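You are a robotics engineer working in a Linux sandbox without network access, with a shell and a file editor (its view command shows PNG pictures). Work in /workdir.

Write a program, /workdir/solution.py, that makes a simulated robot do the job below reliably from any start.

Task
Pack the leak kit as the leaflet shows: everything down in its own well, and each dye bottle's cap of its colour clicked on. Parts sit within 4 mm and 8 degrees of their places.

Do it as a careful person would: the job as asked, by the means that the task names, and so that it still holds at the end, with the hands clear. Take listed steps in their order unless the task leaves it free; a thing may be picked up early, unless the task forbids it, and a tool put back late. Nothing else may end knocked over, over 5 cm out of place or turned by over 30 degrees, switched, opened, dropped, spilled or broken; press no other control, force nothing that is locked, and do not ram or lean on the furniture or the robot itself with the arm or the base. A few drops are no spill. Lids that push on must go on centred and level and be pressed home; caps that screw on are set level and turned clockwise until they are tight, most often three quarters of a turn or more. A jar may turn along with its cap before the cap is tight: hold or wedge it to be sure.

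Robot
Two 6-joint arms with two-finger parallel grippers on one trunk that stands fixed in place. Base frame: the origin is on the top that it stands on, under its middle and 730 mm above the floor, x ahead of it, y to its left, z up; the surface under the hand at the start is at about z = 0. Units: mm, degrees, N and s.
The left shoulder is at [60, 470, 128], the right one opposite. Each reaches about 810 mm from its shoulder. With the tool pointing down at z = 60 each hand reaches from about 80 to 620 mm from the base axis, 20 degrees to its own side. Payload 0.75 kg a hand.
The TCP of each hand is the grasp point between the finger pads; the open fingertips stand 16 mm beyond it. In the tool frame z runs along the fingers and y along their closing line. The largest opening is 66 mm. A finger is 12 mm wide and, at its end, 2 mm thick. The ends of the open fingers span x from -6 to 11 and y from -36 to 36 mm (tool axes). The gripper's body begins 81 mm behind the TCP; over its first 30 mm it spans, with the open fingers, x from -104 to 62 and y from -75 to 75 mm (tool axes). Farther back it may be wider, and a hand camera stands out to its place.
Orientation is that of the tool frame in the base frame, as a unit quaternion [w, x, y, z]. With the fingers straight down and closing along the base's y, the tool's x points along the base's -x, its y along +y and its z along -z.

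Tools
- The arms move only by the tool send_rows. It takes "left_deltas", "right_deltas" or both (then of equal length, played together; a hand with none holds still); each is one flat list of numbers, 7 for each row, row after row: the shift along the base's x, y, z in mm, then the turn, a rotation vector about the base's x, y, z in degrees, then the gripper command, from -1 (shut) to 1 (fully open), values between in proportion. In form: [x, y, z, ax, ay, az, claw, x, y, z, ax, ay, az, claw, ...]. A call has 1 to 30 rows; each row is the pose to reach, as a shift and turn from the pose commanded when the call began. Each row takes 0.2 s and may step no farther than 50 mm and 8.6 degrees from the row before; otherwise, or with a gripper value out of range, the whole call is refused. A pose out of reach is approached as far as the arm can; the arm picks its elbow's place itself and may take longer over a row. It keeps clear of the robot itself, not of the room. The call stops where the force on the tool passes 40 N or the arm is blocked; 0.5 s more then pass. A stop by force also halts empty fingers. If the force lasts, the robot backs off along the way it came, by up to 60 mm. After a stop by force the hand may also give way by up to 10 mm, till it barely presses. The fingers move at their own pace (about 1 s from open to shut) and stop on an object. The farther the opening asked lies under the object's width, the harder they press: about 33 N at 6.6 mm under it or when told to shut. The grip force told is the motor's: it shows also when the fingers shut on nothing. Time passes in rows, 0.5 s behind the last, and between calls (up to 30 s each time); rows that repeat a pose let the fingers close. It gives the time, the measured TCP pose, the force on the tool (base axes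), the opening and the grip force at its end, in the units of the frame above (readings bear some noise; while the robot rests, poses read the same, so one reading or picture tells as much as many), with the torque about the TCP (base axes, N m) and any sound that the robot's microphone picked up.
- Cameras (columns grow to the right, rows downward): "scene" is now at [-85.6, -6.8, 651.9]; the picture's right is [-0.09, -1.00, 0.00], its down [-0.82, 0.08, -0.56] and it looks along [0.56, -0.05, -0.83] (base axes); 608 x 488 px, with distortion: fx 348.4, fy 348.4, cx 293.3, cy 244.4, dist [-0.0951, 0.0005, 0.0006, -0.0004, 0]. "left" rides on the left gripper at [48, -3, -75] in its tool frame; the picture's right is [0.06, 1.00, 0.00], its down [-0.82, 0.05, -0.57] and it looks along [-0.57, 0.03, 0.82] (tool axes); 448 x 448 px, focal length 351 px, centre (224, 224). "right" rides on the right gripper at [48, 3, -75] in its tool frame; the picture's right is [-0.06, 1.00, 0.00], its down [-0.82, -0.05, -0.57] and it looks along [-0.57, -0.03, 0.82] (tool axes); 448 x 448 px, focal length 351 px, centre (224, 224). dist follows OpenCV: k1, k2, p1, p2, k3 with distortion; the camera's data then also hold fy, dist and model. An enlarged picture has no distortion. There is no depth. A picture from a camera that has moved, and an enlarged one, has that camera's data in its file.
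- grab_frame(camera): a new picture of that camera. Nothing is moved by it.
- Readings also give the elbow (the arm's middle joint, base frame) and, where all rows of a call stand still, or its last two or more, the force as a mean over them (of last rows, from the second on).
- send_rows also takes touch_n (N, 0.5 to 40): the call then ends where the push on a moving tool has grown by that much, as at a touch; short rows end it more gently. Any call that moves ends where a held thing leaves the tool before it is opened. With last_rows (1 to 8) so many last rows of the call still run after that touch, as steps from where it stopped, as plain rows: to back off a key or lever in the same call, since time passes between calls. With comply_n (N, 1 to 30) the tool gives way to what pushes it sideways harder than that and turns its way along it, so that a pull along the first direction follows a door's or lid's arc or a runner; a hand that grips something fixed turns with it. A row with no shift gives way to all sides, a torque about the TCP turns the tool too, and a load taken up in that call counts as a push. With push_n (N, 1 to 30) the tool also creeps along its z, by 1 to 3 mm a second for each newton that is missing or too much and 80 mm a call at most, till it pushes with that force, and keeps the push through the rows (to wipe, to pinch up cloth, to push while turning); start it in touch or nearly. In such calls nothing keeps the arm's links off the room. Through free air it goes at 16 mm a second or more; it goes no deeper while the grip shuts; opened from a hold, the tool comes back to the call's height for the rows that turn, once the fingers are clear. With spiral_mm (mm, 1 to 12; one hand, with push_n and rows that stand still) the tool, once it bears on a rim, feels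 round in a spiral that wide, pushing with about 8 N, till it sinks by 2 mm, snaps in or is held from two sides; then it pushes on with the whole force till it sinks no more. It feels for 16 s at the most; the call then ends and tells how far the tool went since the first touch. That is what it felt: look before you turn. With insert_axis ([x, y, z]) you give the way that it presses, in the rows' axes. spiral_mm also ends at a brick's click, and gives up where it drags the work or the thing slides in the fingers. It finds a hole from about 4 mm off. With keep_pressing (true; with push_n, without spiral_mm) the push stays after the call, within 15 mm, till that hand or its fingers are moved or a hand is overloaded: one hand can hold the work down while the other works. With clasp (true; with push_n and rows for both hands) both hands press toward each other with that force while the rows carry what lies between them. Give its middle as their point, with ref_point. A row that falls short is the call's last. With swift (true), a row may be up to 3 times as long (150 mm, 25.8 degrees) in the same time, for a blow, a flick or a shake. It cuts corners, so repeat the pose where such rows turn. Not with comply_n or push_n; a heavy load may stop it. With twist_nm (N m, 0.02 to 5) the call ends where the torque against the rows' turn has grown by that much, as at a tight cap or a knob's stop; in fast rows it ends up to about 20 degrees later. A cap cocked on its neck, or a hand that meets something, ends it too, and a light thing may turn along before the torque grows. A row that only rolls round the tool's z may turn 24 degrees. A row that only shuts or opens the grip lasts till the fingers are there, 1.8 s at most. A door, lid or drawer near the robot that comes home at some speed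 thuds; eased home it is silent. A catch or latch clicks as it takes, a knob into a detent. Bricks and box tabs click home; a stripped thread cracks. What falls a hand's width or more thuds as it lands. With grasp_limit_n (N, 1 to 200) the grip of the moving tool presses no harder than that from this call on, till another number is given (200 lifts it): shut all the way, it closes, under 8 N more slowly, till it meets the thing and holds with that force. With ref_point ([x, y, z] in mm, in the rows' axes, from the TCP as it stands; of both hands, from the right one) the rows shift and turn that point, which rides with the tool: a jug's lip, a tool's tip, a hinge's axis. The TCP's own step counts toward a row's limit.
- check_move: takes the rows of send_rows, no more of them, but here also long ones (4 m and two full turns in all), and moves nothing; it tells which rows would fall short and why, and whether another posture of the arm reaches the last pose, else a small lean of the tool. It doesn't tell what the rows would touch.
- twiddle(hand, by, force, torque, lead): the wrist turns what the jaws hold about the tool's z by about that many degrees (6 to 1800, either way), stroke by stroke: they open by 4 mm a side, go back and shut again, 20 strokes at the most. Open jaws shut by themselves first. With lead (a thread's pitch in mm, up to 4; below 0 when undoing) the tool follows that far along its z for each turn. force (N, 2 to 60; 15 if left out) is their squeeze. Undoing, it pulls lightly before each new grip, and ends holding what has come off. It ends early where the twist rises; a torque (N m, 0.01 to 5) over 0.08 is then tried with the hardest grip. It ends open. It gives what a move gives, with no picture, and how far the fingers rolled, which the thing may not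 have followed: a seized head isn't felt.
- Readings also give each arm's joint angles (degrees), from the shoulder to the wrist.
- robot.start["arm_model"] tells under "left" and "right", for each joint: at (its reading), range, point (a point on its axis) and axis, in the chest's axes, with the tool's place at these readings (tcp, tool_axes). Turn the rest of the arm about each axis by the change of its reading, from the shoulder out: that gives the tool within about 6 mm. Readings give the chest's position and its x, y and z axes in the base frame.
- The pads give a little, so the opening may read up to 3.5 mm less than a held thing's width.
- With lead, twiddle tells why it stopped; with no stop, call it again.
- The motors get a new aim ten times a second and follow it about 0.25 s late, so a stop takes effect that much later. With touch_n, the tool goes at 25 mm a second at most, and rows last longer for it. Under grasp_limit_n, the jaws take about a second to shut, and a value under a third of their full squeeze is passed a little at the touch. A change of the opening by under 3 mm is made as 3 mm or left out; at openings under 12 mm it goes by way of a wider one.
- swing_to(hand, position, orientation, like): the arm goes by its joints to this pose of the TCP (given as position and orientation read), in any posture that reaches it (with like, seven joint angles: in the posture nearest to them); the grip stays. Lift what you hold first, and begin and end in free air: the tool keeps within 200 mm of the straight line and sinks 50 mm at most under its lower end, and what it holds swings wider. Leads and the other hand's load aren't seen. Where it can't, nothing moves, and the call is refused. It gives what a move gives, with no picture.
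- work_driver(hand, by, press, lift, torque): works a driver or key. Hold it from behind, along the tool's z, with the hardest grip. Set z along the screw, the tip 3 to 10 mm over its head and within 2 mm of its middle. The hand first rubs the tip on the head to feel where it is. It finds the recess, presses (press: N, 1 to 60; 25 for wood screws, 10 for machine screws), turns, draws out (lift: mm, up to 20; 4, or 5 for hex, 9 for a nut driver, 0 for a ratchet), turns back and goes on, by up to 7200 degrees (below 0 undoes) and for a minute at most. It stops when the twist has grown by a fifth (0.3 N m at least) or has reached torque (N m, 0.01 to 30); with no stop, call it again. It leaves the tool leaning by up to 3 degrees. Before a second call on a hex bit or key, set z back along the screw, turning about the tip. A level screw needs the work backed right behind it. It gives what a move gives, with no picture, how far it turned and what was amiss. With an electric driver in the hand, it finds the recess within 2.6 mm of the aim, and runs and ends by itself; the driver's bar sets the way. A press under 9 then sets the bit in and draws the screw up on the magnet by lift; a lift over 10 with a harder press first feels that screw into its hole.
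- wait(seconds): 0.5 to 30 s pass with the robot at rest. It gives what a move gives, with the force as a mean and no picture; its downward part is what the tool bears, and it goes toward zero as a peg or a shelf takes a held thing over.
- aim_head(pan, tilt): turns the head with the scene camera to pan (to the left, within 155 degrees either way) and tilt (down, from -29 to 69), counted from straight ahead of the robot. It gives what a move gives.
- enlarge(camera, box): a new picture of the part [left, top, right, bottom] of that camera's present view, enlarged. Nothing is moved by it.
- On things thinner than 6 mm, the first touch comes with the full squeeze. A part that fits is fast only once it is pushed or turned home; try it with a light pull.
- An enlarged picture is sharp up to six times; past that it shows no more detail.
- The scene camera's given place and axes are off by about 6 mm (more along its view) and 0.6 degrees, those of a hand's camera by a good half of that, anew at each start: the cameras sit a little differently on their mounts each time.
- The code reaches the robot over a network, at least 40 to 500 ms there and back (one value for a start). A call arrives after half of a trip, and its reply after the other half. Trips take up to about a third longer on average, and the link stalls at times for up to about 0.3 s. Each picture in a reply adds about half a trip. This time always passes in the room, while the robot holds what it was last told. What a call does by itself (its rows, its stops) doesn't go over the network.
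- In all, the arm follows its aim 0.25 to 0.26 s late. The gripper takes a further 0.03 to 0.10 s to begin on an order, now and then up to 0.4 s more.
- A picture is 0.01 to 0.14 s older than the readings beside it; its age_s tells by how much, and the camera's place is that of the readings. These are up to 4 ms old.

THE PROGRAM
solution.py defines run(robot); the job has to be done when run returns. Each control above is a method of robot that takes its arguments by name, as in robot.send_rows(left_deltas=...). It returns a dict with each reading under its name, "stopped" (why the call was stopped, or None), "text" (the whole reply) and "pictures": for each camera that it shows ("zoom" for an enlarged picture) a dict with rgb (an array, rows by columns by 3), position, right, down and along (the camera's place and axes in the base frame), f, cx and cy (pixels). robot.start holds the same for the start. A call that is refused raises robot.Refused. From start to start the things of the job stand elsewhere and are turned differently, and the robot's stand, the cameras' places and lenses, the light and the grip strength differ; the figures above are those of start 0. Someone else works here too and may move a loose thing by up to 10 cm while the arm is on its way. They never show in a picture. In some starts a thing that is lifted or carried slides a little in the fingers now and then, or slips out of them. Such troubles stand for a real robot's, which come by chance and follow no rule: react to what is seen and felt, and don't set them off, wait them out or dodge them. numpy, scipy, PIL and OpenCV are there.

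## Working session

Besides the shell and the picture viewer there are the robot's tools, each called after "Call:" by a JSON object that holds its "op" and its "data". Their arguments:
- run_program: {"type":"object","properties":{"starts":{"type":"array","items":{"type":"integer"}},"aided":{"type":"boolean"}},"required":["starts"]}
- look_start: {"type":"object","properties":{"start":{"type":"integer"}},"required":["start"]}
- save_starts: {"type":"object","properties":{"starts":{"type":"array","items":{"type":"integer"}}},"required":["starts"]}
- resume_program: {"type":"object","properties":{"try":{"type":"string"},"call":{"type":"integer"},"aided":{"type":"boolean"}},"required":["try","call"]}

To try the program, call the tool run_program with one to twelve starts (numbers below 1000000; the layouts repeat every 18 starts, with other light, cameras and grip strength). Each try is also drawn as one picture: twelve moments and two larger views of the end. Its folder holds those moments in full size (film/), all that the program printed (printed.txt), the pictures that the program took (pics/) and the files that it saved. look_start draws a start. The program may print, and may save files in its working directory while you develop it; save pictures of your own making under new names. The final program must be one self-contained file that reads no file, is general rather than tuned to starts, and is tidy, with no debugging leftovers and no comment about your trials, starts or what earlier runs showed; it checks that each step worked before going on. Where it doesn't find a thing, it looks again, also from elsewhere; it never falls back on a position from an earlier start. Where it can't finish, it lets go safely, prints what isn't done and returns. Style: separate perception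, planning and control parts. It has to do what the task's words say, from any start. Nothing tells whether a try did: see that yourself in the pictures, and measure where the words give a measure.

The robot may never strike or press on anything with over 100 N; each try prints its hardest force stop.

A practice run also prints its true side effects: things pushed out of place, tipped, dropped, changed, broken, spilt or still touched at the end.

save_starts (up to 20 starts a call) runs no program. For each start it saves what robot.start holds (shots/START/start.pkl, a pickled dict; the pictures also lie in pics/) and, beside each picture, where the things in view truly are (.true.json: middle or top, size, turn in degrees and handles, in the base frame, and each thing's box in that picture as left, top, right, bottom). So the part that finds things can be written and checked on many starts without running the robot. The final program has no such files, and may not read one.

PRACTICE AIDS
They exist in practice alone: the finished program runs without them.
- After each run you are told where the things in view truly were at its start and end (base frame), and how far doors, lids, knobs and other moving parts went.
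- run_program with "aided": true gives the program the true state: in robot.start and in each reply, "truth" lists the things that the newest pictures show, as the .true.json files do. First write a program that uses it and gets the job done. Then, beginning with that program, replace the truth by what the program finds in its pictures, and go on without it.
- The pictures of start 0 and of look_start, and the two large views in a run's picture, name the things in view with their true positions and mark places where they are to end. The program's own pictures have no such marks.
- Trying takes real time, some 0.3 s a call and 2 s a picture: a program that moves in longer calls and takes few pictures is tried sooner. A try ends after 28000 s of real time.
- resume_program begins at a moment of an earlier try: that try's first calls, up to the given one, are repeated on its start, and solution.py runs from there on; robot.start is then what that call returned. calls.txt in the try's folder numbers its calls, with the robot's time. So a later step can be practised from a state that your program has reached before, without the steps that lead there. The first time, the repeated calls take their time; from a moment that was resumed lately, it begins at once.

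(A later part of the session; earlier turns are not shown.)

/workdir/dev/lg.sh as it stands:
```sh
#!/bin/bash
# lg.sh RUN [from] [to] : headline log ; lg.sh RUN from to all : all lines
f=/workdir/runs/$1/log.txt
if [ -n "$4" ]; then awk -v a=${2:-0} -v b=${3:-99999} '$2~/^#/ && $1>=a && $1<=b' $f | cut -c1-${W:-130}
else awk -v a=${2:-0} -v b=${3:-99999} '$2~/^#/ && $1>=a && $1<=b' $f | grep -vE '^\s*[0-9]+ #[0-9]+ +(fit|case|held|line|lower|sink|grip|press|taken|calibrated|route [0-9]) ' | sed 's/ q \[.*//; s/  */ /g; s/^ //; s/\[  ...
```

Call:
{"op": "run_program", "data": {"starts": [37,39,42,50,45,40,41,49,38,43], "aided": true}}

```text
start 37: the program ran to its end; ended at 1051 s after 806 calls; force stops 0; side effects: none; picture: runs/031_start37/film.png
truly, at the start (base frame, mm): widest drain bung middle [563.0, 318.0, 37.0], turned 150.0 degrees; wide drain bung middle [283.0, -319.0, 25.0], turned -75.0 degrees; narrow drain bung middle [401.0, 183.0, 37.0], turned 153.0 degrees; narrowest drain bung middle [573.0, -340.0, 37.0], turned -55.0 degrees; dye bottle middle [656.0, -80.0, 48.0], turned -163.0 degrees; dye bottle middle [411.0, -394.0, 48.0], turned -19.0 degrees; dye bottle middle [330.0, 221.0, 48.0], turned -108.0 degrees; sniffer bell middle [627.0, -439.0, 38.0], turned -36.0 degrees; pressure gauge middle [472.0, -398.0, 25.0], turned -97.0 degrees; smoke pellet pack middle [333.0, 326.0, 30.0], turned 135.0 degrees; purple torch middle [605.0, -210.0, 31.0], turned 90.0 degrees; long listening rod middle [605.0, -55.0, 26.0], turned 90.0 degrees; short listening rod middle [605.0, 100.0, 26.0], turned 90.0 degrees; bottle cap middle [377.0, -449.0, 22.0], turned -53.0 degrees; bottle cap middle [529.0, 120.0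, 22.0], turned -74.0 degrees; bottle cap middle [507.0, -284.0, 22.0], turned 41.0 degrees
truly, at the end (base frame, mm): widest drain bung middle [372.0, -186.0, 49.0], turned 90.0 degrees; wide drain bung middle [371.0, -120.0, 49.0], turned -90.0 degrees; narrow drain bung middle [373.0, -66.0, 49.0], turned -86.0 degrees; narrowest drain bung middle [373.0, -17.0, 49.0], turned -89.0 degrees; dye bottle middle [437.0, -196.0, 56.0], turned -74.0 degrees; dye bottle middle [439.0, -145.0, 56.0], turned -66.0 degrees; dye bottle middle [437.0, -96.0, 56.0], turned -5.0 degrees; sniffer bell middle [372.0, 44.0, 52.0], turned 81.0 degrees; pressure gauge middle [438.0, -24.0, 40.0], turned 91.0 degrees; smoke pellet pack middle [438.0, 53.0, 42.0], turned -90.0 degrees; purple torch middle [496.0, -157.0, 41.0], turned 90.0 degrees; long listening rod middle [484.0, -1.0, 41.0], turned 90.0 degrees; short listening rod middle [516.0, 0.0, 41.0], turned 90.0 degrees; bottle cap middle [437.0, -196.0, 88.0], turned 166.0 degrees; bottle cap middle [439.0, -145.0, 88.0], turned 87.0 degrees; bottle cap middle [437.0, -96.0, 88.0], turned -179.0 degrees
The kit is packed.

start 39: the program ran to its end; ended at 1211 s after 877 calls; force stops 2, the hardest at 40 N; side effects: none; picture: runs/031_start39/film.png
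truly, at the start (base frame, mm): widest drain bung middle [579.0, 315.0, 37.0], turned 154.0 degrees; wide drain bung middle [415.0, -150.0, 37.0], turned 90.0 degrees; narrow drain bung middle [466.0, 329.0, 37.0], turned 15.0 degrees; narrowest drain bung middle [405.0, -328.0, 37.0], turned 12.0 degrees; dye bottle middle [672.0, 397.0, 48.0], turned -111.0 degrees; dye bottle middle [441.0, -224.0, 48.0], turned -152.0 degrees; dye bottle middle [316.0, 346.0, 36.0], turned 33.0 degrees; sniffer bell middle [679.0, -331.0, 38.0], turned -131.0 degrees; pressure gauge middle [597.0, -228.0, 25.0], turned -4.0 degrees; smoke pellet pack middle [576.0, 393.0, 30.0], turned 174.0 degrees; purple torch middle [655.0, -60.0, 31.0], turned 90.0 degrees; long listening rod middle [655.0, 95.0, 26.0], turned 90.0 degrees; short listening rod middle [656.0, 250.0, 26.0], turned 90.0 degrees; bottle cap middle [503.0, -228.0, 22.0], turned 85.0 degrees; bottle cap middle [489.0, 398.0, 22.0], turned 111.0 degrees; bottle cap middle [611.0, -1.0, 22.0], turned -77.0 degrees
truly, at the end (base frame, mm): widest drain bung middle [424.0, -37.0, 49.0], turned 90.0 degrees; wide drain bung middle [423.0, 28.0, 49.0], turned -89.0 degrees; narrow drain bung middle [422.0, 86.0, 49.0], turned 90.0 degrees; narrowest drain bung middle [422.0, 133.0, 49.0], turned 91.0 degrees; dye bottle middle [488.0, -46.0, 56.0], turned -112.0 degrees; dye bottle middle [488.0, 5.0, 56.0], turned 86.0 degrees; dye bottle middle [487.0, 55.0, 56.0], turned 95.0 degrees; sniffer bell middle [422.0, 195.0, 52.0], turned -128.0 degrees; pressure gauge middle [487.0, 126.0, 40.0], turned 90.0 degrees; smoke pellet pack middle [487.0, 203.0, 42.0], turned 90.0 degrees; purple torch middle [549.0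, -4.0, 41.0], turned 90.0 degrees; long listening rod middle [535.0, 151.0, 41.0], turned 90.0 degrees; short listening rod middle [564.0, 150.0, 41.0], turned 90.0 degrees; bottle cap middle [488.0, -46.0, 88.0], turned -48.0 degrees; bottle cap middle [488.0, 5.0, 88.0], turned 118.0 degrees; bottle cap middle [487.0, 55.0, 88.0], turned -167.0 degrees
setback: stopped in row 3 (left hand): the force on the tool passed its limit at 40 N (the readings are from after the stop); the commanded pose is now the measured one
setback: stopped in row 2 (left hand): the force on the tool passed its limit at 40 N (the readings are from after the stop); the commanded pose is now the measured one
The kit is packed.

start 42: the program ran to its end; ended at 1193 s after 772 calls; force stops 0; side effects: none; picture: runs/031_start42/film.png
truly, at the start (base frame, mm): widest drain bung middle [547.0, 277.0, 37.0], turned -162.0 degrees; wide drain bung middle [283.0, -246.0, 25.0], turned 160.0 degrees; narrow drain bung middle [278.0, 337.0, 25.0], turned -156.0 degrees; narrowest drain bung middle [448.0, -355.0, 37.0], turned 101.0 degrees; dye bottle middle [645.0, 399.0, 48.0], turned -81.0 degrees; dye bottle middle [395.0, -183.0, 48.0], turned -91.0 degrees; dye bottle middle [385.0, 332.0, 48.0], turned -137.0 degrees; sniffer bell middle [366.0, -368.0, 38.0], turned -17.0 degrees; pressure gauge middle [548.0, -273.0, 25.0], turned 16.0 degrees; smoke pellet pack middle [474.0, 368.0, 30.0], turned -61.0 degrees; purple torch middle [605.0, -110.0, 31.0], turned 90.0 degrees; long listening rod middle [605.0, 45.0, 26.0], turned 90.0 degrees; short listening rod middle [606.0, 200.0, 26.0], turned 90.0 degrees; bottle cap middle [614.0, -355.0, 22.0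], turned 66.0 degrees; bottle cap middle [612.0, 351.0, 22.0], turned 175.0 degrees; bottle cap middle [619.0, -207.0, 22.0], turned -104.0 degrees
truly, at the end (base frame, mm): widest drain bung middle [372.0, -87.0, 49.0], turned -90.0 degrees; wide drain bung middle [373.0, -21.0, 49.0], turned -93.0 degrees; narrow drain bung middle [372.0, 36.0, 49.0], turned -90.0 degrees; narrowest drain bung middle [373.0, 82.0, 49.0], turned -87.0 degrees; dye bottle middle [437.0, -96.0, 56.0], turned -65.0 degrees; dye bottle middle [437.0, -45.0, 56.0], turned -135.0 degrees; dye bottle middle [437.0, 6.0, 56.0], turned -108.0 degrees; sniffer bell middle [373.0, 144.0, 52.0], turned -77.0 degrees; pressure gauge middle [439.0, 75.0, 40.0], turned 90.0 degrees; smoke pellet pack middle [439.0, 153.0, 42.0], turned -91.0 degrees; purple torch middle [499.0, -55.0, 41.0], turned 90.0 degrees; long listening rod middle [484.0, 99.0, 41.0], turned 90.0 degrees; short listening rod middle [515.0, 100.0, 41.0], turned 90.0 degrees; bottle cap middle [437.0, -96.0, 88.0], turned -63.0 degrees; bottle cap middle [437.0, -45.0, 88.0], turned 119.0 degrees; bottle cap middle [437.0, 6.0, 88.0], turned -180.0 degrees
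setback: it is not where it was
The kit is packed.

start 50: the program ran to its end; ended at 998 s after 751 calls; force stops 0; side effects: none; picture: runs/031_start50/film.png
truly, at the start (base frame, mm): widest drain bung middle [629.0, 201.0, 37.0], turned -87.0 degrees; wide drain bung middle [275.0, -382.0, 25.0], turned 108.0 degrees; narrow drain bung middle [365.0, 160.0, 37.0], turned 90.0 degrees; narrowest drain bung middle [541.0, -407.0, 37.0], turned -52.0 degrees; dye bottle middle [523.0, 256.0, 48.0], turned -147.0 degrees; dye bottle middle [366.0, -273.0, 48.0], turned -177.0 degrees; dye bottle middle [245.0, 260.0, 14.0], turned 88.0 degrees; sniffer bell middle [631.0, -448.0, 38.0], turned -7.0 degrees; pressure gauge middle [467.0, -370.0, 25.0], turned 0.0 degrees; smoke pellet pack middle [474.0, 281.0, 30.0], turned 4.0 degrees; purple torch middle [605.0, -210.0, 31.0], turned 90.0 degrees; long listening rod middle [605.0, -55.0, 26.0], turned 90.0 degrees; short listening rod middle [605.0, 100.0, 26.0], turned 90.0 degrees; bottle cap middle [501.0, -255.0, 22.0], turned -166.0 degrees; bottle cap middle [620.0, 289.0, 22.0], turned -128.0 degrees; bottle cap middle [410.0, -465.0, 22.0], turned -150.0 degrees
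truly, at the end (base frame, mm): widest drain bung middle [372.0, -186.0, 49.0], turned -90.0 degrees; wide drain bung middle [374.0, -120.0, 49.0], turned 90.0 degrees; narrow drain bung middle [374.0, -64.0, 50.0], turned -90.0 degrees; narrowest drain bung middle [374.0, -17.0, 49.0], turned -90.0 degrees; dye bottle middle [440.0, -195.0, 56.0], turned 33.0 degrees; dye bottle middle [439.0, -145.0, 56.0], turned 17.0 degrees; dye bottle middle [439.0, -96.0, 56.0], turned 146.0 degrees; sniffer bell middle [372.0, 45.0, 52.0], turned 144.0 degrees; pressure gauge middle [438.0, -25.0, 40.0], turned 90.0 degrees; smoke pellet pack middle [438.0, 54.0, 42.0], turned -90.0 degrees; purple torch middle [499.0, -156.0, 41.0], turned 90.0 degrees; long listening rod middle [485.0, -1.0, 41.0], turned 90.0 degrees; short listening rod middle [517.0, 1.0, 41.0], turned 90.0 degrees; bottle cap middle [440.0, -195.0, 88.0], turned -41.0 degrees; bottle cap middle [439.0, -145.0, 88.0], turned 72.0 degrees; bottle cap middle [439.0, -96.0, 88.0], turned -101.0 degrees
The kit is packed.

start 45: the program ran to its end; ended at 1620 s after 1011 calls; force stops 0; side effects: none; picture: runs/031_start45/film.png
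truly, at the start (base frame, mm): widest drain bung middle [340.0, 323.0, 37.0], turned -10.0 degrees; wide drain bung middle [282.0, -374.0, 25.0], turned 63.0 degrees; narrow drain bung middle [416.0, 154.0, 37.0], turned -135.0 degrees; narrowest drain bung middle [488.0, -442.0, 37.0], turned -89.0 degrees; dye bottle middle [444.0, 223.0, 48.0], turned 56.0 degrees; dye bottle middle [414.0, -368.0, 48.0], turned 75.0 degrees; dye bottle middle [257.0, 182.0, 14.0], turned -88.0 degrees; pressure gauge middle [453.0, -288.0, 25.0], turned -144.0 degrees; smoke pellet pack middle [504.0, 152.0, 30.0], turned -178.0 degrees; purple torch middle [605.0, -210.0, 31.0], turned 90.0 degrees; long listening rod middle [605.0, -55.0, 26.0], turned 90.0 degrees; short listening rod middle [605.0, 100.0, 26.0], turned 90.0 degrees; bottle cap middle [572.0, -124.0, 22.0], turned -66.0 degrees; bottle cap middle [564.0, -54.0, 22.0], turned 137.0 degrees; bottle cap middle [574.0, -475.0, 22.0], turned 27.0 degrees; leaflet middle [186.0, -111.0, 133.0], turned 88.0 degrees
truly, at the end (base frame, mm): widest drain bung middle [372.0, -185.0, 50.0], turned -90.0 degrees; wide drain bung middle [372.0, -122.0, 50.0], turned -90.0 degrees; narrow drain bung middle [372.0, -64.0, 49.0], turned 91.0 degrees; narrowest drain bung middle [371.0, -16.0, 49.0], turned -90.0 degrees; dye bottle middle [437.0, -195.0, 56.0], turned -79.0 degrees; dye bottle middle [437.0, -145.0, 56.0], turned -13.0 degrees; dye bottle middle [436.0, -95.0, 56.0], turned 57.0 degrees; sniffer bell middle [371.0, 46.0, 52.0], turned 86.0 degrees; pressure gauge middle [439.0, -25.0, 40.0], turned 90.0 degrees; smoke pellet pack middle [437.0, 53.0, 42.0], turned 90.0 degrees; purple torch middle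 [499.0, -155.0, 41.0], turned 90.0 degrees; long listening rod middle [483.0, -1.0, 41.0], turned 90.0 degrees; short listening rod middle [513.0, 0.0, 41.0], turned 90.0 degrees; bottle cap middle [437.0, -195.0, 88.0], turned -124.0 degrees; bottle cap middle [437.0, -145.0, 88.0], turned -134.0 degrees; bottle cap middle [436.0, -95.0, 88.0], turned -143.0 degrees
setback: no free route
The kit is packed.

start 40: the program ran to its end; ended at 1257 s after 905 calls; force stops 0; side effects: none; picture: runs/031_start40/film.png
truly, at the start (base frame, mm): widest drain bung middle [484.0, 331.0, 37.0], turned -87.0 degrees; wide drain bung middle [429.0, -282.0, 37.0], turned 95.0 degrees; narrow drain bung middle [475.0, 235.0, 37.0], turned -96.0 degrees; narrowest drain bung middle [582.0, -474.0, 37.0], turned 55.0 degrees; dye bottle middle [383.0, 329.0, 48.0], turned 54.0 degrees; dye bottle middle [307.0, -331.0, 14.0], turned 102.0 degrees; dye bottle middle [334.0, 177.0, 36.0], turned 136.0 degrees; sniffer bell middle [573.0, -354.0, 38.0], turned 142.0 degrees; pressure gauge middle [667.0, -471.0, 25.0], turned 151.0 degrees; smoke pellet pack middle [628.0, 308.0, 30.0], turned 41.0 degrees; purple torch middle [655.0, -210.0, 31.0], turned 90.0 degrees; long listening rod middle [655.0, -55.0, 26.0], turned 90.0 degrees; short listening rod middle [655.0, 100.0, 26.0], turned 90.0 degrees; bottle cap middle [690.0, -87.0, 22.0], turned 33.0 degrees; bottle cap middle [712.0, 193.0, 21.0], turned 156.0 degrees; bottle cap middle [493.0, -346.0, 22.0], turned -20.0 degrees
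truly, at the end (base frame, mm): widest drain bung middle [422.0, -189.0, 49.0], turned -90.0 degrees; wide drain bung middle [423.0, -123.0, 49.0], turned -90.0 degrees; narrow drain bung middle [423.0, -64.0, 49.0], turned -90.0 degrees; narrowest drain bung middle [421.0, -17.0, 49.0], turned 94.0 degrees; dye bottle middle [488.0, -197.0, 56.0], turned -142.0 degrees; dye bottle middle [488.0, -147.0, 56.0], turned -80.0 degrees; dye bottle middle [487.0, -95.0, 56.0], turned -104.0 degrees; sniffer bell middle [422.0, 43.0, 52.0], turned 143.0 degrees; pressure gauge middle [488.0, -25.0, 40.0], turned 90.0 degrees; smoke pellet pack middle [488.0, 51.0, 42.0], turned 90.0 degrees; purple torch middle [549.0, -157.0, 41.0], turned 90.0 degrees; long listening rod middle [536.0, -1.0, 41.0], turned 90.0 degrees; short listening rod middle [566.0, -1.0, 41.0], turned 90.0 degrees; bottle cap middle [488.0, -197.0, 88.0], turned -79.0 degrees; bottle cap middle [488.0, -147.0, 88.0], turned 164.0 degrees; bottle cap middle [487.0, -95.0, 88.0], turned -153.0 degrees
setback: stopped in row 1 (right hand): the held thing left the tool; the commanded pose is now the measured one
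The kit is packed.

start 41: the program ran to its end; ended at 1242 s after 818 calls; force stops 0; side effects: none; picture: runs/031_start41/film.png
truly, at the start (base frame, mm): widest drain bung middle [525.0, 381.0, 37.0], turned 117.0 degrees; wide drain bung middle [426.0, -314.0, 37.0], turned -119.0 degrees; narrow drain bung middle [482.0, 262.0, 37.0], turned -62.0 degrees; dye bottle middle [643.0, 312.0, 48.0], turned 3.0 degrees; dye bottle middle [329.0, -320.0, 36.0], turned 74.0 degrees; dye bottle middle [379.0, 277.0, 48.0], turned 10.0 degrees; pressure gauge middle [488.0, -412.0, 25.0], turned 41.0 degrees; smoke pellet pack middle [451.0, 382.0, 30.0], turned 45.0 degrees; purple torch middle [655.0, -160.0, 31.0], turned 90.0 degrees; long listening rod middle [655.0, -5.0, 26.0], turned 90.0 degrees; short listening rod middle [655.0, 150.0, 26.0], turned 90.0 degrees; bottle cap middle [565.0, -337.0, 22.0], turned -100.0 degrees; bottle cap middle [582.0, 211.0, 22.0], turned -46.0 degrees; bottle cap middle [545.0, -254.0, 22.0], turned -110.0 degrees; leaflet middle [211.0, -52.0, 133.0], turned 86.0 degrees; leak kit case middle [483.0, -20.0, 29.0], turned 90.0 degrees
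truly, at the end (base frame, mm): widest drain bung middle [422.0, -138.0, 49.0], turned -91.0 degrees; wide drain bung middle [423.0, -72.0, 50.0], turned -90.0 degrees; narrow drain bung middle [422.0, -16.0, 49.0], turned -90.0 degrees; narrowest drain bung middle [424.0, 31.0, 49.0], turned -90.0 degrees; dye bottle middle [488.0, -145.0, 56.0], turned 19.0 degrees; dye bottle middle [488.0, -95.0, 56.0], turned -45.0 degrees; dye bottle middle [487.0, -45.0, 56.0], turned 98.0 degrees; sniffer bell middle [423.0, 94.0, 52.0], turned -20.0 degrees; pressure gauge middle [487.0, 23.0, 40.0], turned 90.0 degrees; smoke pellet pack middle [488.0, 101.0, 42.0], turned 90.0 degrees; purple torch middle [547.0, -107.0, 41.0], turned 90.0 degrees; long listening rod middle [534.0, 50.0, 41.0], turned 90.0 degrees; short listening rod middle [567.0, 50.0, 41.0], turned 90.0 degrees; bottle cap middle [488.0, -145.0, 88.0], turned -170.0 degrees; bottle cap middle [488.0, -95.0, 88.0], turned 136.0 degrees; bottle cap middle [487.0, -45.0, 88.0], turned -155.0 degrees
The kit is packed.

start 49: the program ran to its end; ended at 1145 s after 882 calls; force stops 0; side effects: none; picture: runs/031_start49/film.png
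truly, at the start (base frame, mm): widest drain bung middle [379.0, 304.0, 37.0], turned -156.0 degrees; wide drain bung middle [385.0, -309.0, 37.0], turned 13.0 degrees; narrow drain bung middle [439.0, 136.0, 37.0], turned -18.0 degrees; narrowest drain bung middle [369.0, -453.0, 37.0], turned 97.0 degrees; dye bottle middle [526.0, 227.0, 48.0], turned -151.0 degrees; dye bottle middle [315.0, -372.0, 14.0], turned 89.0 degrees; dye bottle middle [454.0, 195.0, 48.0], turned 12.0 degrees; sniffer bell middle [524.0, -393.0, 38.0], turned -85.0 degrees; pressure gauge middle [698.0, -326.0, 25.0], turned 46.0 degrees; smoke pellet pack middle [508.0, 287.0, 30.0], turned 87.0 degrees; purple torch middle [655.0, -210.0, 31.0], turned 90.0 degrees; long listening rod middle [655.0, -55.0, 26.0], turned 90.0 degrees; short listening rod middle [655.0, 100.0, 26.0], turned 90.0 degrees; bottle cap middle [587.0, -434.0, 22.0], turned -125.0 degrees; bottle cap middle [651.0, 311.0, 22.0], turned -13.0 degrees; bottle cap middle [508.0, -266.0, 22.0], turned -62.0 degrees
truly, at the end (base frame, mm): widest drain bung middle [422.0, -188.0, 49.0], turned -89.0 degrees; wide drain bung middle [421.0, -122.0, 49.0], turned -90.0 degrees; narrow drain bung middle [422.0, -64.0, 50.0], turned -90.0 degrees; narrowest drain bung middle [422.0, -19.0, 49.0], turned 91.0 degrees; dye bottle middle [488.0, -196.0, 56.0], turned -46.0 degrees; dye bottle middle [487.0, -145.0, 56.0], turned -43.0 degrees; dye bottle middle [486.0, -95.0, 56.0], turned 41.0 degrees; sniffer bell middle [424.0, 45.0, 52.0], turned -10.0 degrees; pressure gauge middle [486.0, -26.0, 40.0], turned 90.0 degrees; smoke pellet pack middle [488.0, 51.0, 42.0], turned 91.0 degrees; purple torch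 middle [548.0, -157.0, 41.0], turned 90.0 degrees; long listening rod middle [536.0, -2.0, 41.0], turned 90.0 degrees; short listening rod middle [563.0, 0.0, 41.0], turned 90.0 degrees; bottle cap middle [488.0, -196.0, 88.0], turned -122.0 degrees; bottle cap middle [487.0, -145.0, 88.0], turned -168.0 degrees; bottle cap middle [486.0, -95.0, 88.0], turned -173.0 degrees
setback: it is not where it was
The kit is packed.

start 38: the program ran to its end; ended at 1089 s after 705 calls; force stops 0; side effects: none; picture: runs/031_start38/film.png
truly, at the start (base frame, mm): widest drain bung middle [485.0, 325.0, 37.0], turned 102.0 degrees; wide drain bung middle [283.0, -290.0, 25.0], turned -14.0 degrees; narrow drain bung middle [336.0, 200.0, 37.0], turned 14.0 degrees; narrowest drain bung middle [659.0, -294.0, 37.0], turned -111.0 degrees; dye bottle middle [455.0, 210.0, 48.0], turned 90.0 degrees; dye bottle middle [361.0, -255.0, 48.0], turned -46.0 degrees; dye bottle middle [329.0, 286.0, 48.0], turned 14.0 degrees; sniffer bell middle [611.0, -405.0, 38.0], turned 115.0 degrees; pressure gauge middle [467.0, -320.0, 25.0], turned 0.0 degrees; smoke pellet pack middle [591.0, 247.0, 30.0], turned 19.0 degrees; purple torch middle [605.0, -160.0, 31.0], turned 90.0 degrees; long listening rod middle [605.0, -5.0, 26.0], turned 90.0 degrees; short listening rod middle [605.0, 150.0, 26.0], turned 90.0 degrees; bottle cap middle [611.0, -302.0, 22.0], turned 107.0 degrees; bottle cap middle [522.0, 215.0, 22.0], turned -144.0 degrees; bottle cap middle [506.0, -266.0, 22.0], turned -109.0 degrees
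truly, at the end (base frame, mm): widest drain bung middle [374.0, -136.0, 49.0], turned 92.0 degrees; wide drain bung middle [373.0, -70.0, 49.0], turned 90.0 degrees; narrow drain bung middle [373.0, -15.0, 49.0], turned -90.0 degrees; narrowest drain bung middle [374.0, 32.0, 50.0], turned -91.0 degrees; dye bottle middle [438.0, -146.0, 56.0], turned -164.0 degrees; dye bottle middle [438.0, -94.0, 56.0], turned -75.0 degrees; dye bottle middle [438.0, -46.0, 56.0], turned 91.0 degrees; sniffer bell middle [373.0, 96.0, 52.0], turned -139.0 degrees; pressure gauge middle [439.0, 27.0, 40.0], turned 90.0 degrees; smoke pellet pack middle [439.0, 104.0, 42.0], turned -90.0 degrees; purple torch middle [499.0, -106.0, 41.0], turned 90.0 degrees; long listening rod middle [485.0, 51.0, 41.0], turned 90.0 degrees; short listening rod middle [514.0, 49.0, 41.0], turned 90.0 degrees; bottle cap middle [438.0, -146.0, 88.0], turned -91.0 degrees; bottle cap middle [438.0, -94.0, 88.0], turned 75.0 degrees; bottle cap middle [438.0, -46.0, 88.0], turned -100.0 degrees
The kit is packed.

start 43: the program ran to its end; ended at 1137 s after 803 calls; force stops 1, the hardest at 40 N; side effects: none; picture: runs/031_start43/film.png
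truly, at the start (base frame, mm): widest drain bung middle [638.0, 416.0, 37.0], turned -55.0 degrees; wide drain bung middle [282.0, -174.0, 28.0], turned 146.0 degrees; narrow drain bung middle [309.0, 353.0, 37.0], turned 11.0 degrees; narrowest drain bung middle [595.0, -172.0, 37.0], turned 7.0 degrees; dye bottle middle [465.0, 386.0, 48.0], turned 22.0 degrees; dye bottle middle [364.0, -115.0, 48.0], turned 46.0 degrees; dye bottle middle [422.0, 281.0, 48.0], turned 124.0 degrees; sniffer bell middle [323.0, -294.0, 38.0], turned -24.0 degrees; pressure gauge middle [545.0, -312.0, 25.0], turned 175.0 degrees; smoke pellet pack middle [492.0, 471.0, 30.0], turned -6.0 degrees; purple torch middle [605.0, -60.0, 31.0], turned 90.0 degrees; long listening rod middle [605.0, 95.0, 26.0], turned 90.0 degrees; short listening rod middle [605.0, 250.0, 26.0], turned 90.0 degrees; bottle cap middle [638.0, -314.0, 22.0], turned 159.0 degrees; bottle cap middle [649.0, 348.0, 22.0], turned 119.0 degrees; bottle cap middle [391.0, -301.0, 22.0], turned -164.0 degrees
truly, at the end (base frame, mm): widest drain bung middle [374.0, -36.0, 49.0], turned 90.0 degrees; wide drain bung middle [374.0, 27.0, 49.0], turned 90.0 degrees; narrow drain bung middle [373.0, 86.0, 49.0], turned 90.0 degrees; narrowest drain bung middle [374.0, 132.0, 49.0], turned 90.0 degrees; dye bottle middle [439.0, -46.0, 56.0], turned -97.0 degrees; dye bottle middle [439.0, 4.0, 56.0], turned 17.0 degrees; dye bottle middle [439.0, 55.0, 56.0], turned 168.0 degrees; sniffer bell middle [373.0, 194.0, 52.0], turned -79.0 degrees; pressure gauge middle [440.0, 125.0, 40.0], turned 91.0 degrees; smoke pellet pack middle [438.0, 203.0, 42.0], turned -89.0 degrees; purple torch middle [500.0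, -6.0, 41.0], turned 90.0 degrees; long listening rod middle [485.0, 151.0, 41.0], turned 90.0 degrees; short listening rod middle [514.0, 149.0, 41.0], turned 90.0 degrees; bottle cap middle [439.0, -46.0, 88.0], turned -85.0 degrees; bottle cap middle [439.0, 4.0, 88.0], turned 148.0 degrees; bottle cap middle [439.0, 55.0, 88.0], turned -156.0 degrees
setback: stopped in row 3 (right hand): the force on the tool passed its limit at 40 N (the readings are from after the stop); the commanded pose is now the measured one
The kit is packed.
```

```bash
cd /workdir && for s in 37 39 42 50 45 40 41 49 38 43; do echo "== $s"; grep -E "SETBACK|STOPPED|BLOCKED|LEFT|AUDIT|MAKESHIFT|GONE|DRIFT|CASE MOVED|thud|END|ROLL|SCOUT|OVERLOOK|PRESS ON" runs/031_start$s/log.txt | sed 's/  */ /g' | cut -c1-140; done
```

```text
== 37
 160 #92 LEFT widest bung [ -1.5 172. 16.3 -0. 0.1 -62.3] TRUE [ 3.4 6.7 -0.2] tilt 0 yaw -152.0
 314 #215 LEFT narrow bung [ 0.7 1.9 2.6 -9.3 -2. -5.1] TRUE [ 4.1 5.8 -0.5] tilt 9 yaw -95.0
 331 #231 PRESS ON narrow bung
 499 #365 BLOCKED gauge TRUE [ 4.4 6.9 -2.3] tilt 1 yaw 90.0
 881 #672 LEFT blue cap [ 50.8 -238.7 -67.5 77.3 -46.7 1.2] TRUE [4.7 7.3 0.2] tilt 90 yaw -31.0
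 954 #729 LEFT red cap [-62.6 339.5 -67.5 76.9 -46.3 -0.1] TRUE [3.7 6.6 0.1] tilt 90 yaw -30.0
1050 #806 AUDIT []
1050 #806 END real 1503 cpu 62
== 39
 172 #98 STOPPED stopped in row 3 (left hand): the force on the tool passed its limit at 40 N (the readings are from after the stop); the co
 172 #98 SETBACK stopped in row 3 (left hand): the force on the tool passed its limit at 40 N (the readings are from after the stop); the co
 198 #117 PRESS ON widest bung
 301 #194 STOPPED stopped in row 2 (left hand): the force on the tool passed its limit at 40 N (the readings are from after the stop); the c
 301 #194 SETBACK stopped in row 2 (left hand): the force on the tool passed its limit at 40 N (the readings are from after the stop); the c
 324 #212 PRESS ON narrow bung
 382 #257 LEFT narrowest bung [ 41. -75.1 18.2 -0. 0.1 -0.2] TRUE [-0.8 0.2 -2.1] tilt 0 yaw -90.0
 532 #366 LEFT gauge [ 24.5 -130.9 14.9 -0.3 -0.1 -0. ] TRUE [-0.3 -0.8 -1.3] tilt 0 yaw 90.0
 621 #433 LEFT bell [ 39.7 -130.8 15.2 -0.3 0. 0. ] TRUE [ 0.5 -1.1 -1.3] tilt 0 yaw -70.0
 972 #700 LEFT green bottle [22.8 21.7 21.4 -0.2 -0.1 0. ] TRUE [-0.5 -0.5 -1.4] tilt 0 yaw -111.0
1018 #738 MAKESHIFT blue cap ('right', array([-18.6, 0. , -3.6]), array([-1.2])) 1.62
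1056 #760 LEFT blue cap [ -63.7 -191.9 -65.6 75.1 -50.7 1. ] TRUE [ 1.1 -1.4 -1.8] tilt 90 yaw -33.0
1102 #797 DRIFT [-2.5 -0.2 -0.9]
1210 #877 AUDIT []
1210 #877 END real 1700 cpu 64
== 42
 180 #89 LEFT widest bung [32.4 35.2 16.7 0.3 0.1 2. ] TRUE [ 6.5 -2.6 -0.6] tilt 0 yaw 92.0
 241 #125 LEFT widest bung [ 0.3 -0. 2.8 -0.1 0.8 -0.6] TRUE [ 6.5 -3.4 -0.7] tilt 0 yaw -90.0
 257 #136 PRESS ON widest bung
 457 #273 SETBACK it is not where it was
 948 #611 LEFT green bottle [-31.4 193.6 20.8 0.2 -0.3 0. ] TRUE [ 6.3 -3. -0.8] tilt 0 yaw -156.0
1191 #772 AUDIT []
1191 #772 END real 1623 cpu 58
== 50
 164 #93 LEFT widest bung [ 33.1 103.9 17.5 0.2 -0.2 59.3] TRUE [-7.3 3.5 -1.4] tilt 0 yaw -31.0
 811 #595 LEFT green bottle [-30.9 201.1 21.7 -0.1 -0.5 0. ] TRUE [-7.3 3.4 -1.8] tilt 0 yaw 3.0
 998 #751 AUDIT []
 998 #751 END real 1381 cpu 55
== 45
 179 #83 DRIFT [ 1.1 -2.1 -2.7]
 188 #90 DRIFT [ 0.2 -2.5 0.3]
 188 #90 LEFT widest bung [38.6 67.4 17. -0.1 0.1 58.1] TRUE [ 7.2 -7.6 -0.9] tilt 0 yaw 149.0
 218 #107 SETBACK no free route
 232 #115 LEFT widest bung [ 118.4 -162. -12.2 -0.3 -0.5 88.3] TRUE [ 4.3 -8.2 0.3] tilt 0 yaw 179.0
 444 #253 LEFT narrowest bung [-22.5 9.8 18.3 -0.2 0.1 -1.1] TRUE [ 9.3 -6. -2.2] tilt 0 yaw -91.0
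 612 #364 LEFT gauge [ 77.4 -317.4 -13.8 -0.1 0.3 -90.9] TRUE [ 4.3 -8.5 -0.6] tilt 0 yaw -1.0
 733 #440 LEFT bell [ 33.2 -39.7 15.2 -0. 0.1 -0. ] TRUE [ 9.3 -6.5 -1.3] tilt 0 yaw 162.0
 753 #449 DRIFT [ 0.6 -2.7 0.1]
1032 #633 DRIFT [ 1.3 -2.6 -0.7]
1209 #748 DRIFT [ 0.4 -2.6 0. ]
1217 #754 LEFT green bottle [-39.2 104.1 20.7 -0.2 -0.2 0. ] TRUE [ 6.9 -7. -0.7] tilt 0 yaw -171.0
1350 #834 LEFT blue cap [ 53.7 -282.5 -67.9 78.7 -44.1 0.3] TRUE [ 4.5 -6.9 0.2] tilt 90 yaw 150.0
1395 #870 MAKESHIFT red cap ('right', array([-5.8, 0. , 15.7]), array([-2.4])) 2.27
1448 #901 LEFT red cap [ 59.1 -233.2 -67.3 79. -42.7 0.7] TRUE [ 3.8 -7.5 -0.3] tilt 90 yaw -28.0
1510 #945 MAKESHIFT green cap ('right', array([-14.1, 0. , -3.9]), array([2.6])) 1.42
1552 #965 LEFT green cap [ -16.6 -115.6 -67.3 -75.8 48.7 -0.6] TRUE [ 5. -8.5 -0.4] tilt 90 yaw 145.0
1618 #1011 AUDIT []
1618 #1011 END real 2174 cpu 79
== 40
 153 #88 LEFT widest bung [ 32.1 101.6 16.7 0.2 -0.4 -0.2] TRUE [ 0.9 8.6 -0.6] tilt 0 yaw -90.0
 200 #125 GONE ['wide bung']
 383 #265 BLOCKED pack TRUE [ 1. 9.5 -0.1] tilt 1 yaw 90.0
 458 #321 LEFT gauge [ -39.4 -384.6 -13.4 -0.3 0.1 30.4] TRUE [ 2.5 9.9 -1. ] tilt 0 yaw 120.0
 523 #371 STOPPED stopped in row 1 (right hand): the held thing left the tool; the commanded pose is now the measured one
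 523 #371 SETBACK stopped in row 1 (right hand): the held thing left the tool; the commanded pose is now the measured one
 557 #396 LEFT bell [ -17.6 -357.7 -13.3 -0.5 0.2 -0. ] TRUE [ 2.4 8.9 -0.7] tilt 0 yaw 172.0
 848 #615 LEFT red bottle [ 71.7 -212.5 -30.6 89.8 -0.1 0. ] TRUE [3.1 9. 0.5] tilt 90 yaw -180.0
 929 #673 LEFT green bottle [-31. 203.2 21. -0.2 0.2 0. ] TRUE [ 1.1 9.4 -1.1] tilt 0 yaw 174.0
1029 #749 MAKESHIFT red cap ('left', array([-3.4, 0. , 1.7]), array([7.4])) 0.89
1076 #774 LEFT red cap [ 28.3 448.7 -67.4 -45.4 -77.8 0.2] TRUE [-0.3 9.4 -0.1] tilt 90 yaw 61.0
1123 #806 LEFT red cap [-89.8 57.9 -36.1 0. 0. -0. ] TRUE [-0.3 9.2 -1.5] tilt 0 yaw 120.0
1219 #873 LEFT green cap [ 73.2 -204.6 -67.1 -76.4 -46.7 0.1] TRUE [ 2.6 9.8 -0.4] tilt 90 yaw 31.0
1256 #905 AUDIT []
1256 #905 END real 1736 cpu 81
== 41
 179 #92 LEFT widest bung [46.2 66.7 16.9 -0.3 -0.2 0.5] TRUE [-10.8 -6.2 -0.8] tilt 0 yaw 91.0
 442 #270 BLOCKED pack TRUE [-10.5 -6.3 -2.1] tilt 1 yaw 90.0
 604 #381 MAKESHIFT long rod ('left', array([ 3.5, 0. , -19.5]), array([-1.7])) 1.27
 960 #627 LEFT green bottle [-33.3 197.2 20.9 -0. -0.1 -0. ] TRUE [-10.3 -5.7 -1. ] tilt 0 yaw 33.0
1105 #721 LEFT red cap [-105.1 383.7 -67.6 -77.8 45.1 -0.3] TRUE [-9.8 -5.4 -0.1] tilt 90 yaw -30.0
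1240 #818 AUDIT []
1240 #818 END real 1649 cpu 57
== 49
 148 #89 LEFT widest bung [ -1.9 174.3 16.8 0.4 -0.1 -29.4] TRUE [ 0.5 -4.6 -0.7] tilt 0 yaw -119.0
 359 #256 SETBACK it is not where it was
 444 #325 BLOCKED gauge TRUE [ 0.6 -5.2 -2.2] tilt 1 yaw 90.0
 551 #412 LEFT long rod [-127.9 -466.2 -22.1 -0.1 0. -30.6] TRUE [-0.4 -5.1 -0.1] tilt 34 yaw 61.0
 843 #646 LEFT red bottle [ -60.3 -321.7 -30.4 89.8 -0.9 -0. ] TRUE [ 1. -5.6 0.4] tilt 90 yaw 179.0
 920 #704 LEFT green bottle [-87.6 203.3 20.9 0.2 0.3 0. ] TRUE [ 1.2 -4.6 -0.9] tilt 0 yaw -17.0
1045 #798 LEFT red cap [-18.5 344.9 -67.5 43.8 -78.4 0.1] TRUE [ 0.6 -4. -0. ] tilt 90 yaw 120.0
1144 #882 AUDIT []
1144 #882 END real 1593 cpu 65
== 38
 646 #404 DRIFT [ 0.8 -0.7 3.7]
 867 #554 LEFT green bottle [-88.5 200.8 21.4 0.4 0.6 -0. ] TRUE [ 1.1 -8.2 -1.5] tilt 0 yaw -135.0
1087 #705 AUDIT []
1087 #705 END real 1457 cpu 51
== 43
 154 #87 LEFT widest bung [35.2 31.8 17.1 -0. 0.3 -0.4] TRUE [ 2.5 4.2 -1. ] tilt 0 yaw -90.0
 379 #244 STOPPED stopped in row 3 (right hand): the force on the tool passed its limit at 40 N (the readings are from after the stop); the 
 379 #244 SETBACK stopped in row 3 (right hand): the force on the tool passed its limit at 40 N (the readings are from after the stop); the 
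 406 #263 PRESS ON narrowest bung
 521 #351 LEFT gauge [ 7.2 -55.3 14.9 -0.3 -0. 29.7] TRUE [ 2.4 3.6 -1.3] tilt 0 yaw 120.0
 910 #646 LEFT green bottle [-30.3 104.5 20.8 -0.1 0.1 -0. ] TRUE [ 2.9 3.1 -0.9] tilt 0 yaw 156.0
1135 #803 AUDIT []
1135 #803 END real 1556 cpu 59
```

View /workdir/runs/031_start37/film.png

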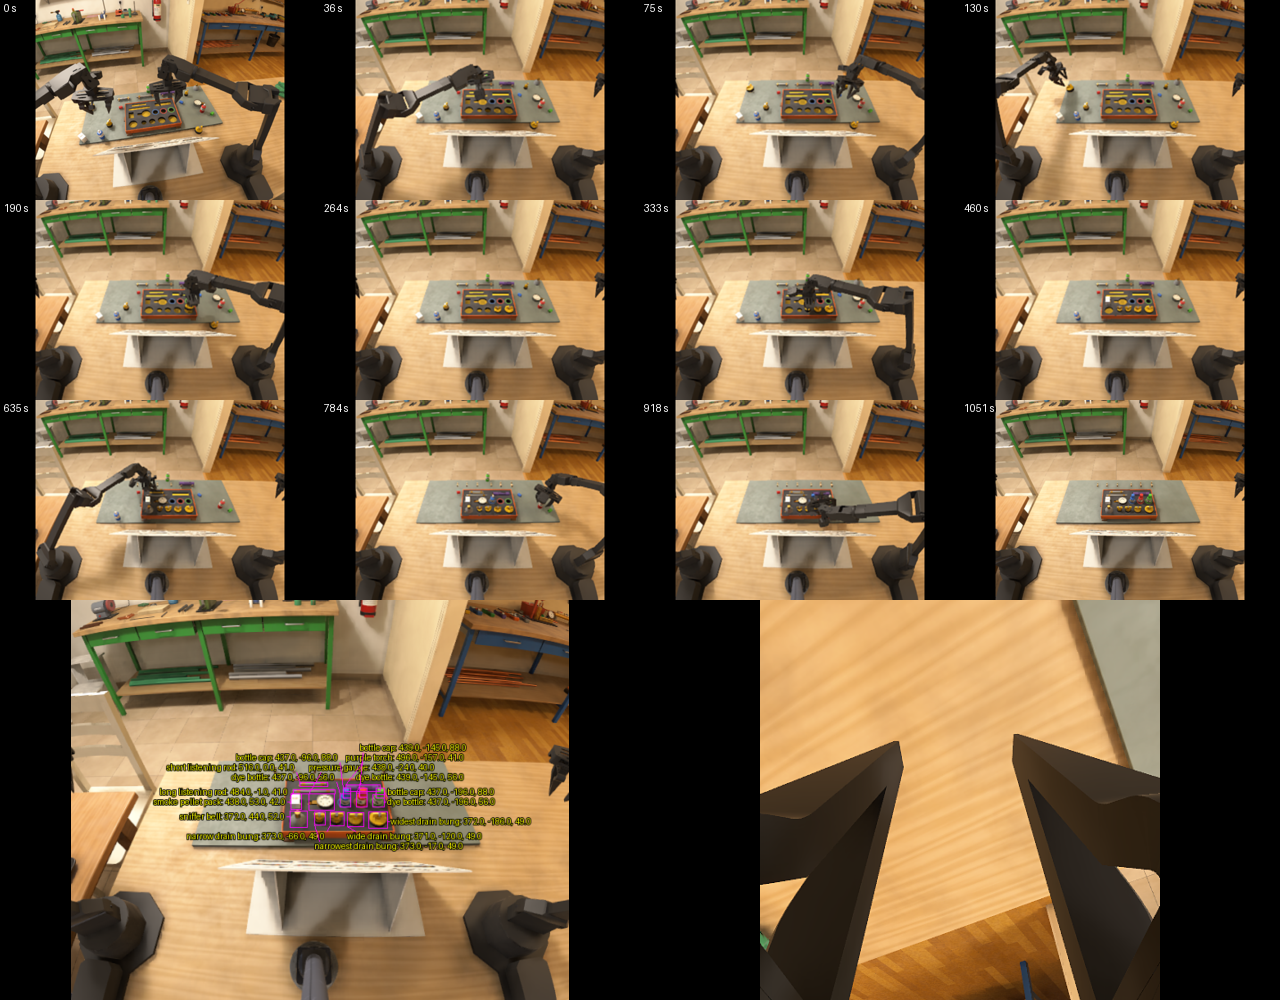

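```bash
cd /workdir && W=150 dev/lg.sh 031_start39 150 215 all | sed 's/  */ /g'; echo ....; W=150 dev/lg.sh 031_start39 285 305 all | sed 's/  */ /g'; echo ....; W=150 dev/lg.sh 031_start43 362 381 all | sed 's/  */ /g'
```

```text
 152 #82 case d34 q0.89/114 [ 0.4 -0.3 -0.1 0. -0. 0.1]
 152 #82 held d35 q0.96/155 [ 0.5 0. -0.5 0.3 -0.9 0.3] w 11.80 sq
 154 #83 line [ 1.6 -0.3 -0.9 0.5 0.7] -> [ 0.6 -0. -0.2 -0.4 -0.1] h13 1
 154 #84 case d36 q0.91/112 [-0.1 0.4 -0.3 0. 0. 0.1]
 154 #84 held d37 q0.93/155 [ 0. 0. -0.2 -0.1 -0.5 -0.3] w 11.80 sq
 155 #85 line [ 0.8 -0.1 -0.7 -0.7 -0.1] -> [ 0.2 -0.1 -0.8 -0.3 0.6] h13 1
 155 #86 case d38 q0.90/112 [ 0.1 -0. 0. 0. -0. -0. ]
 155 #86 held d39 q0.93/151 [ 0. 0. -0. -0. 0.1 -0.1] w 11.80 sq
 155 #86 line [ 0.4 -0.1 -0.7 -0.4 0.5] -> [ 0.4 -0.1 -0.7 -0.4 0.5] h13 0
 158 #88 lower [ 1. 0.4 -1.7 0.8 0.4 -0.6] 2
 159 #89 sink [-0.8 -0.5 1.4 0.7 1. -0.7]
 161 #90 sink [ 0.5 -1.1 6.5 0.6 1.1 -0.1]
 161 #90 stray [-1.1 1.4 -0.6 -1.1 0.1] h6.4 F [-7 7 5]
 162 #91 stray [-0.3 -1.8 -0.9 2. 0.6] h0.7 F [ 2 -9 8]
 164 #92 stray [-0.1 -1.9 -0.8 2.1 1. ] h0.7 F [ 3 -7 14]
 165 #93 stray [-0. -1.9 -0.5 1.4 0.8] h0.7 F [ 1 -5 13]
 166 #94 stray [-0.4 -2. -0.2 0.8 0.6] h0.7 F [ 2 -4 13]
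 168 #95 stray [-0.6 -1.8 -0.1 0.2 0.1] h0.6 F [-1 -2 14]
 169 #96 stray [-0.8 -1.8 -0.2 -0.4 -0.1] h0.5 F [-2 1 14]
 170 #97 stray [-1. -1.8 -0.2 -0.5 -0.2] h0.5 F [ 1 1 17]
 172 #98 STOPPED stopped in row 3 (left hand): the force on the tool passed its limit at 40 N (the readings are from after the stop); the commanded po
 172 #98 SETBACK stopped in row 3 (left hand): the force on the tool passed its limit at 40 N (the readings are from after the stop); the commanded po
 173 #100 grip 35.00 -> 34.60 0.10
 184 #108 TAKE widest bung right [424.8 -34.5 49.2] tilt 1 w 17.00 q [ 47.9 48.2 44.2 5.2 87.7 140.8]
 190 #111 case d40 q0.83/227 [0.1 0.7 0.3 0. 0. 0. ]
 190 #111 fit widest bung d41 q0.81/305 [-0.9 -1.7 0. 0.3 -0.8 -0.8]
 192 #113 case d42 q0.85/170 [-0.4 -0.2 -0. 0. 0. -0. ]
 192 #113 fit widest bung d43 q0.87/260 [-0. 0. -0. 0.3 0. -0.3]
 194 #114 line [ 0.2 -0.4 -0.1 -0. 0.2] -> [ 0.2 -0.4 -0.1 -0. 0.2] h10 0
 196 #116 lower [-0.5 0.9 1. 0.3 -0.1 -0.3] 2
 198 #117 grip 0.00 -> 11.60 15.30
 198 #117 taken True TRUE [ 0.2 -0.8 -0.2] tilt 0 yaw 89.0
 198 #117 PRESS ON widest bung
 198 #118 case d44 q0.87/95 [ 0.1 0.2 -0.1 0. -0. -0. ]
 198 #118 held d45 q0.74/211 [-0.4 -0.2 1.5 -0.2 -1.4 0.5] w 11.60 sq
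 200 #119 sink [-0.7 -1.1 -1. -0.7 -0.3 -1. ]
 200 #119 stray [0.9 0.7 0.7 0.3 1. ] h-1.0 F [-6 -8 -2]
 203 #122 grip 35.00 -> 35.30 0.00
 206 #125 case d46 q0.84/193 [ 0.2 -0.1 0. 0. 0. 0. ]
 206 #125 fit widest bung d47 q0.87/266 [ 1. -0. 0.4 0.7 -0.3 -0.3]
 211 #127 both d48 q0.89/459 d49 q0.89/459 [ 0. 0.1 0.4 -0.4 0.2 0.2]
 211 #127 PACKED widest bung [ 1. 0.1 0.8 0.3 -0.1 -0.1] TRUE [ 0.3 -1. -0.7] tilt 0 yaw 89.0
 211 #130 TAKE wide bung right [ 414.8 -149.1 37. ] tilt 20 w 17.00 q [ 46.1 39.6 65. -8.4 90.4 -38.8]
....
 286 #182 lower [ 0.5 0.3 0.9 0.7 0.4 -0.1] 1
 288 #183 sink [ 1.5 -1. 1.7 0.6 0.4 -0.1]
 289 #184 sink [ 1.5 -0.8 5.5 0.9 0.6 -0.1]
 289 #184 stray [-1.7 1.3 -0.9 -0.6 0.1] h5.4 F [-3 4 4]
 290 #185 stray [-0.8 0.5 0.5 0.6 0.1] h1.0 F [ 5 -5 11]
 292 #186 stray [-0.9 0.4 0.6 0.6 0. ] h1.0 F [ 7 -7 15]
 293 #187 stray [-0.4 -0. 0.4 0.4 0. ] h1.1 F [ 4 -4 12]
 294 #188 stray [-0.3 -0.2 0.1 0.2 0. ] h1.0 F [ 5 -6 14]
 295 #189 stray [-0.2 -0.3 0.1 0.2 0.1] h0.9 F [ 8 -9 24]
 296 #190 stray [-0.1 -0.4 -0.1 0.2 0.2] h0.9 F [ 4 -6 18]
 298 #191 stray [ 0. -0.6 -0.1 0.2 0. ] h0.9 F [ 5 -6 27]
 299 #192 stray [ 0.2 -0.6 -0.1 0.1 0.2] h0.9 F [ 4 -4 22]
 300 #193 stray [ 0.2 -1. -0.1 -0.2 0. ] h0.7 F [ 3 -3 23]
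 301 #194 STOPPED stopped in row 2 (left hand): the force on the tool passed its limit at 40 N (the readings are from after the stop); the commanded p
 301 #194 SETBACK stopped in row 2 (left hand): the force on the tool passed its limit at 40 N (the readings are from after the stop); the commanded p
 303 #196 grip 35.00 -> 35.00 0.10
....
 366 #234 line [-0.9 -1. 0.1 -0.3 0.2] -> [ 0.5 -0. 0.3 -0.6 0.2] h22 5
 366 #235 case d86 q0.91/191 [-0.2 -0. -0.4 0. 0. 0. ]
 366 #235 held d87 q0.66/95 [-0. -0. 0.1 0.1 0.1 -0. ] w 9.90 sq
 366 #235 line [ 0.3 -0.1 0.3 -0.6 0.1] -> [ 0.3 -0.1 0.3 -0.6 0.1] h23 0
 369 #236 lower [ 0. -0.6 -4.5 -0.6 0.8 -0.2] 1
 370 #237 sink [ 0.1 -0.4 4.3 -0.6 0.8 -0.1]
 370 #237 stray [-0.6 0.1 0.6 -0.8 0.1] h8.6 F [1 0 5]
 372 #238 stray [-0.3 0.9 0.4 0.9 -0.4] h2.8 F [ 5 11 11]
 373 #239 stray [-0.1 1.2 0.3 1.2 -0.5] h2.5 F [ 4 10 15]
 374 #240 stray [-0.3 1.7 0.4 1.2 -0.4] h2.2 F [ 4 12 18]
 376 #241 stray [-0.4 2.1 0.9 1.2 -0.3] h1.9 F [-1 7 15]
 377 #242 stray [-0.4 2.2 1. 1.2 -0.3] h1.7 F [ 1 11 20]
 378 #243 stray [-0.2 2.4 0.9 0.8 -0.4] h1.6 F [ 0 10 21]
 379 #244 STOPPED stopped in row 3 (right hand): the force on the tool passed its limit at 40 N (the readings are from after the stop); the commanded 
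 379 #244 SETBACK stopped in row 3 (right hand): the force on the tool passed its limit at 40 N (the readings are from after the stop); the commanded 
 381 #246 grip 35.00 -> 35.00 0.00
```

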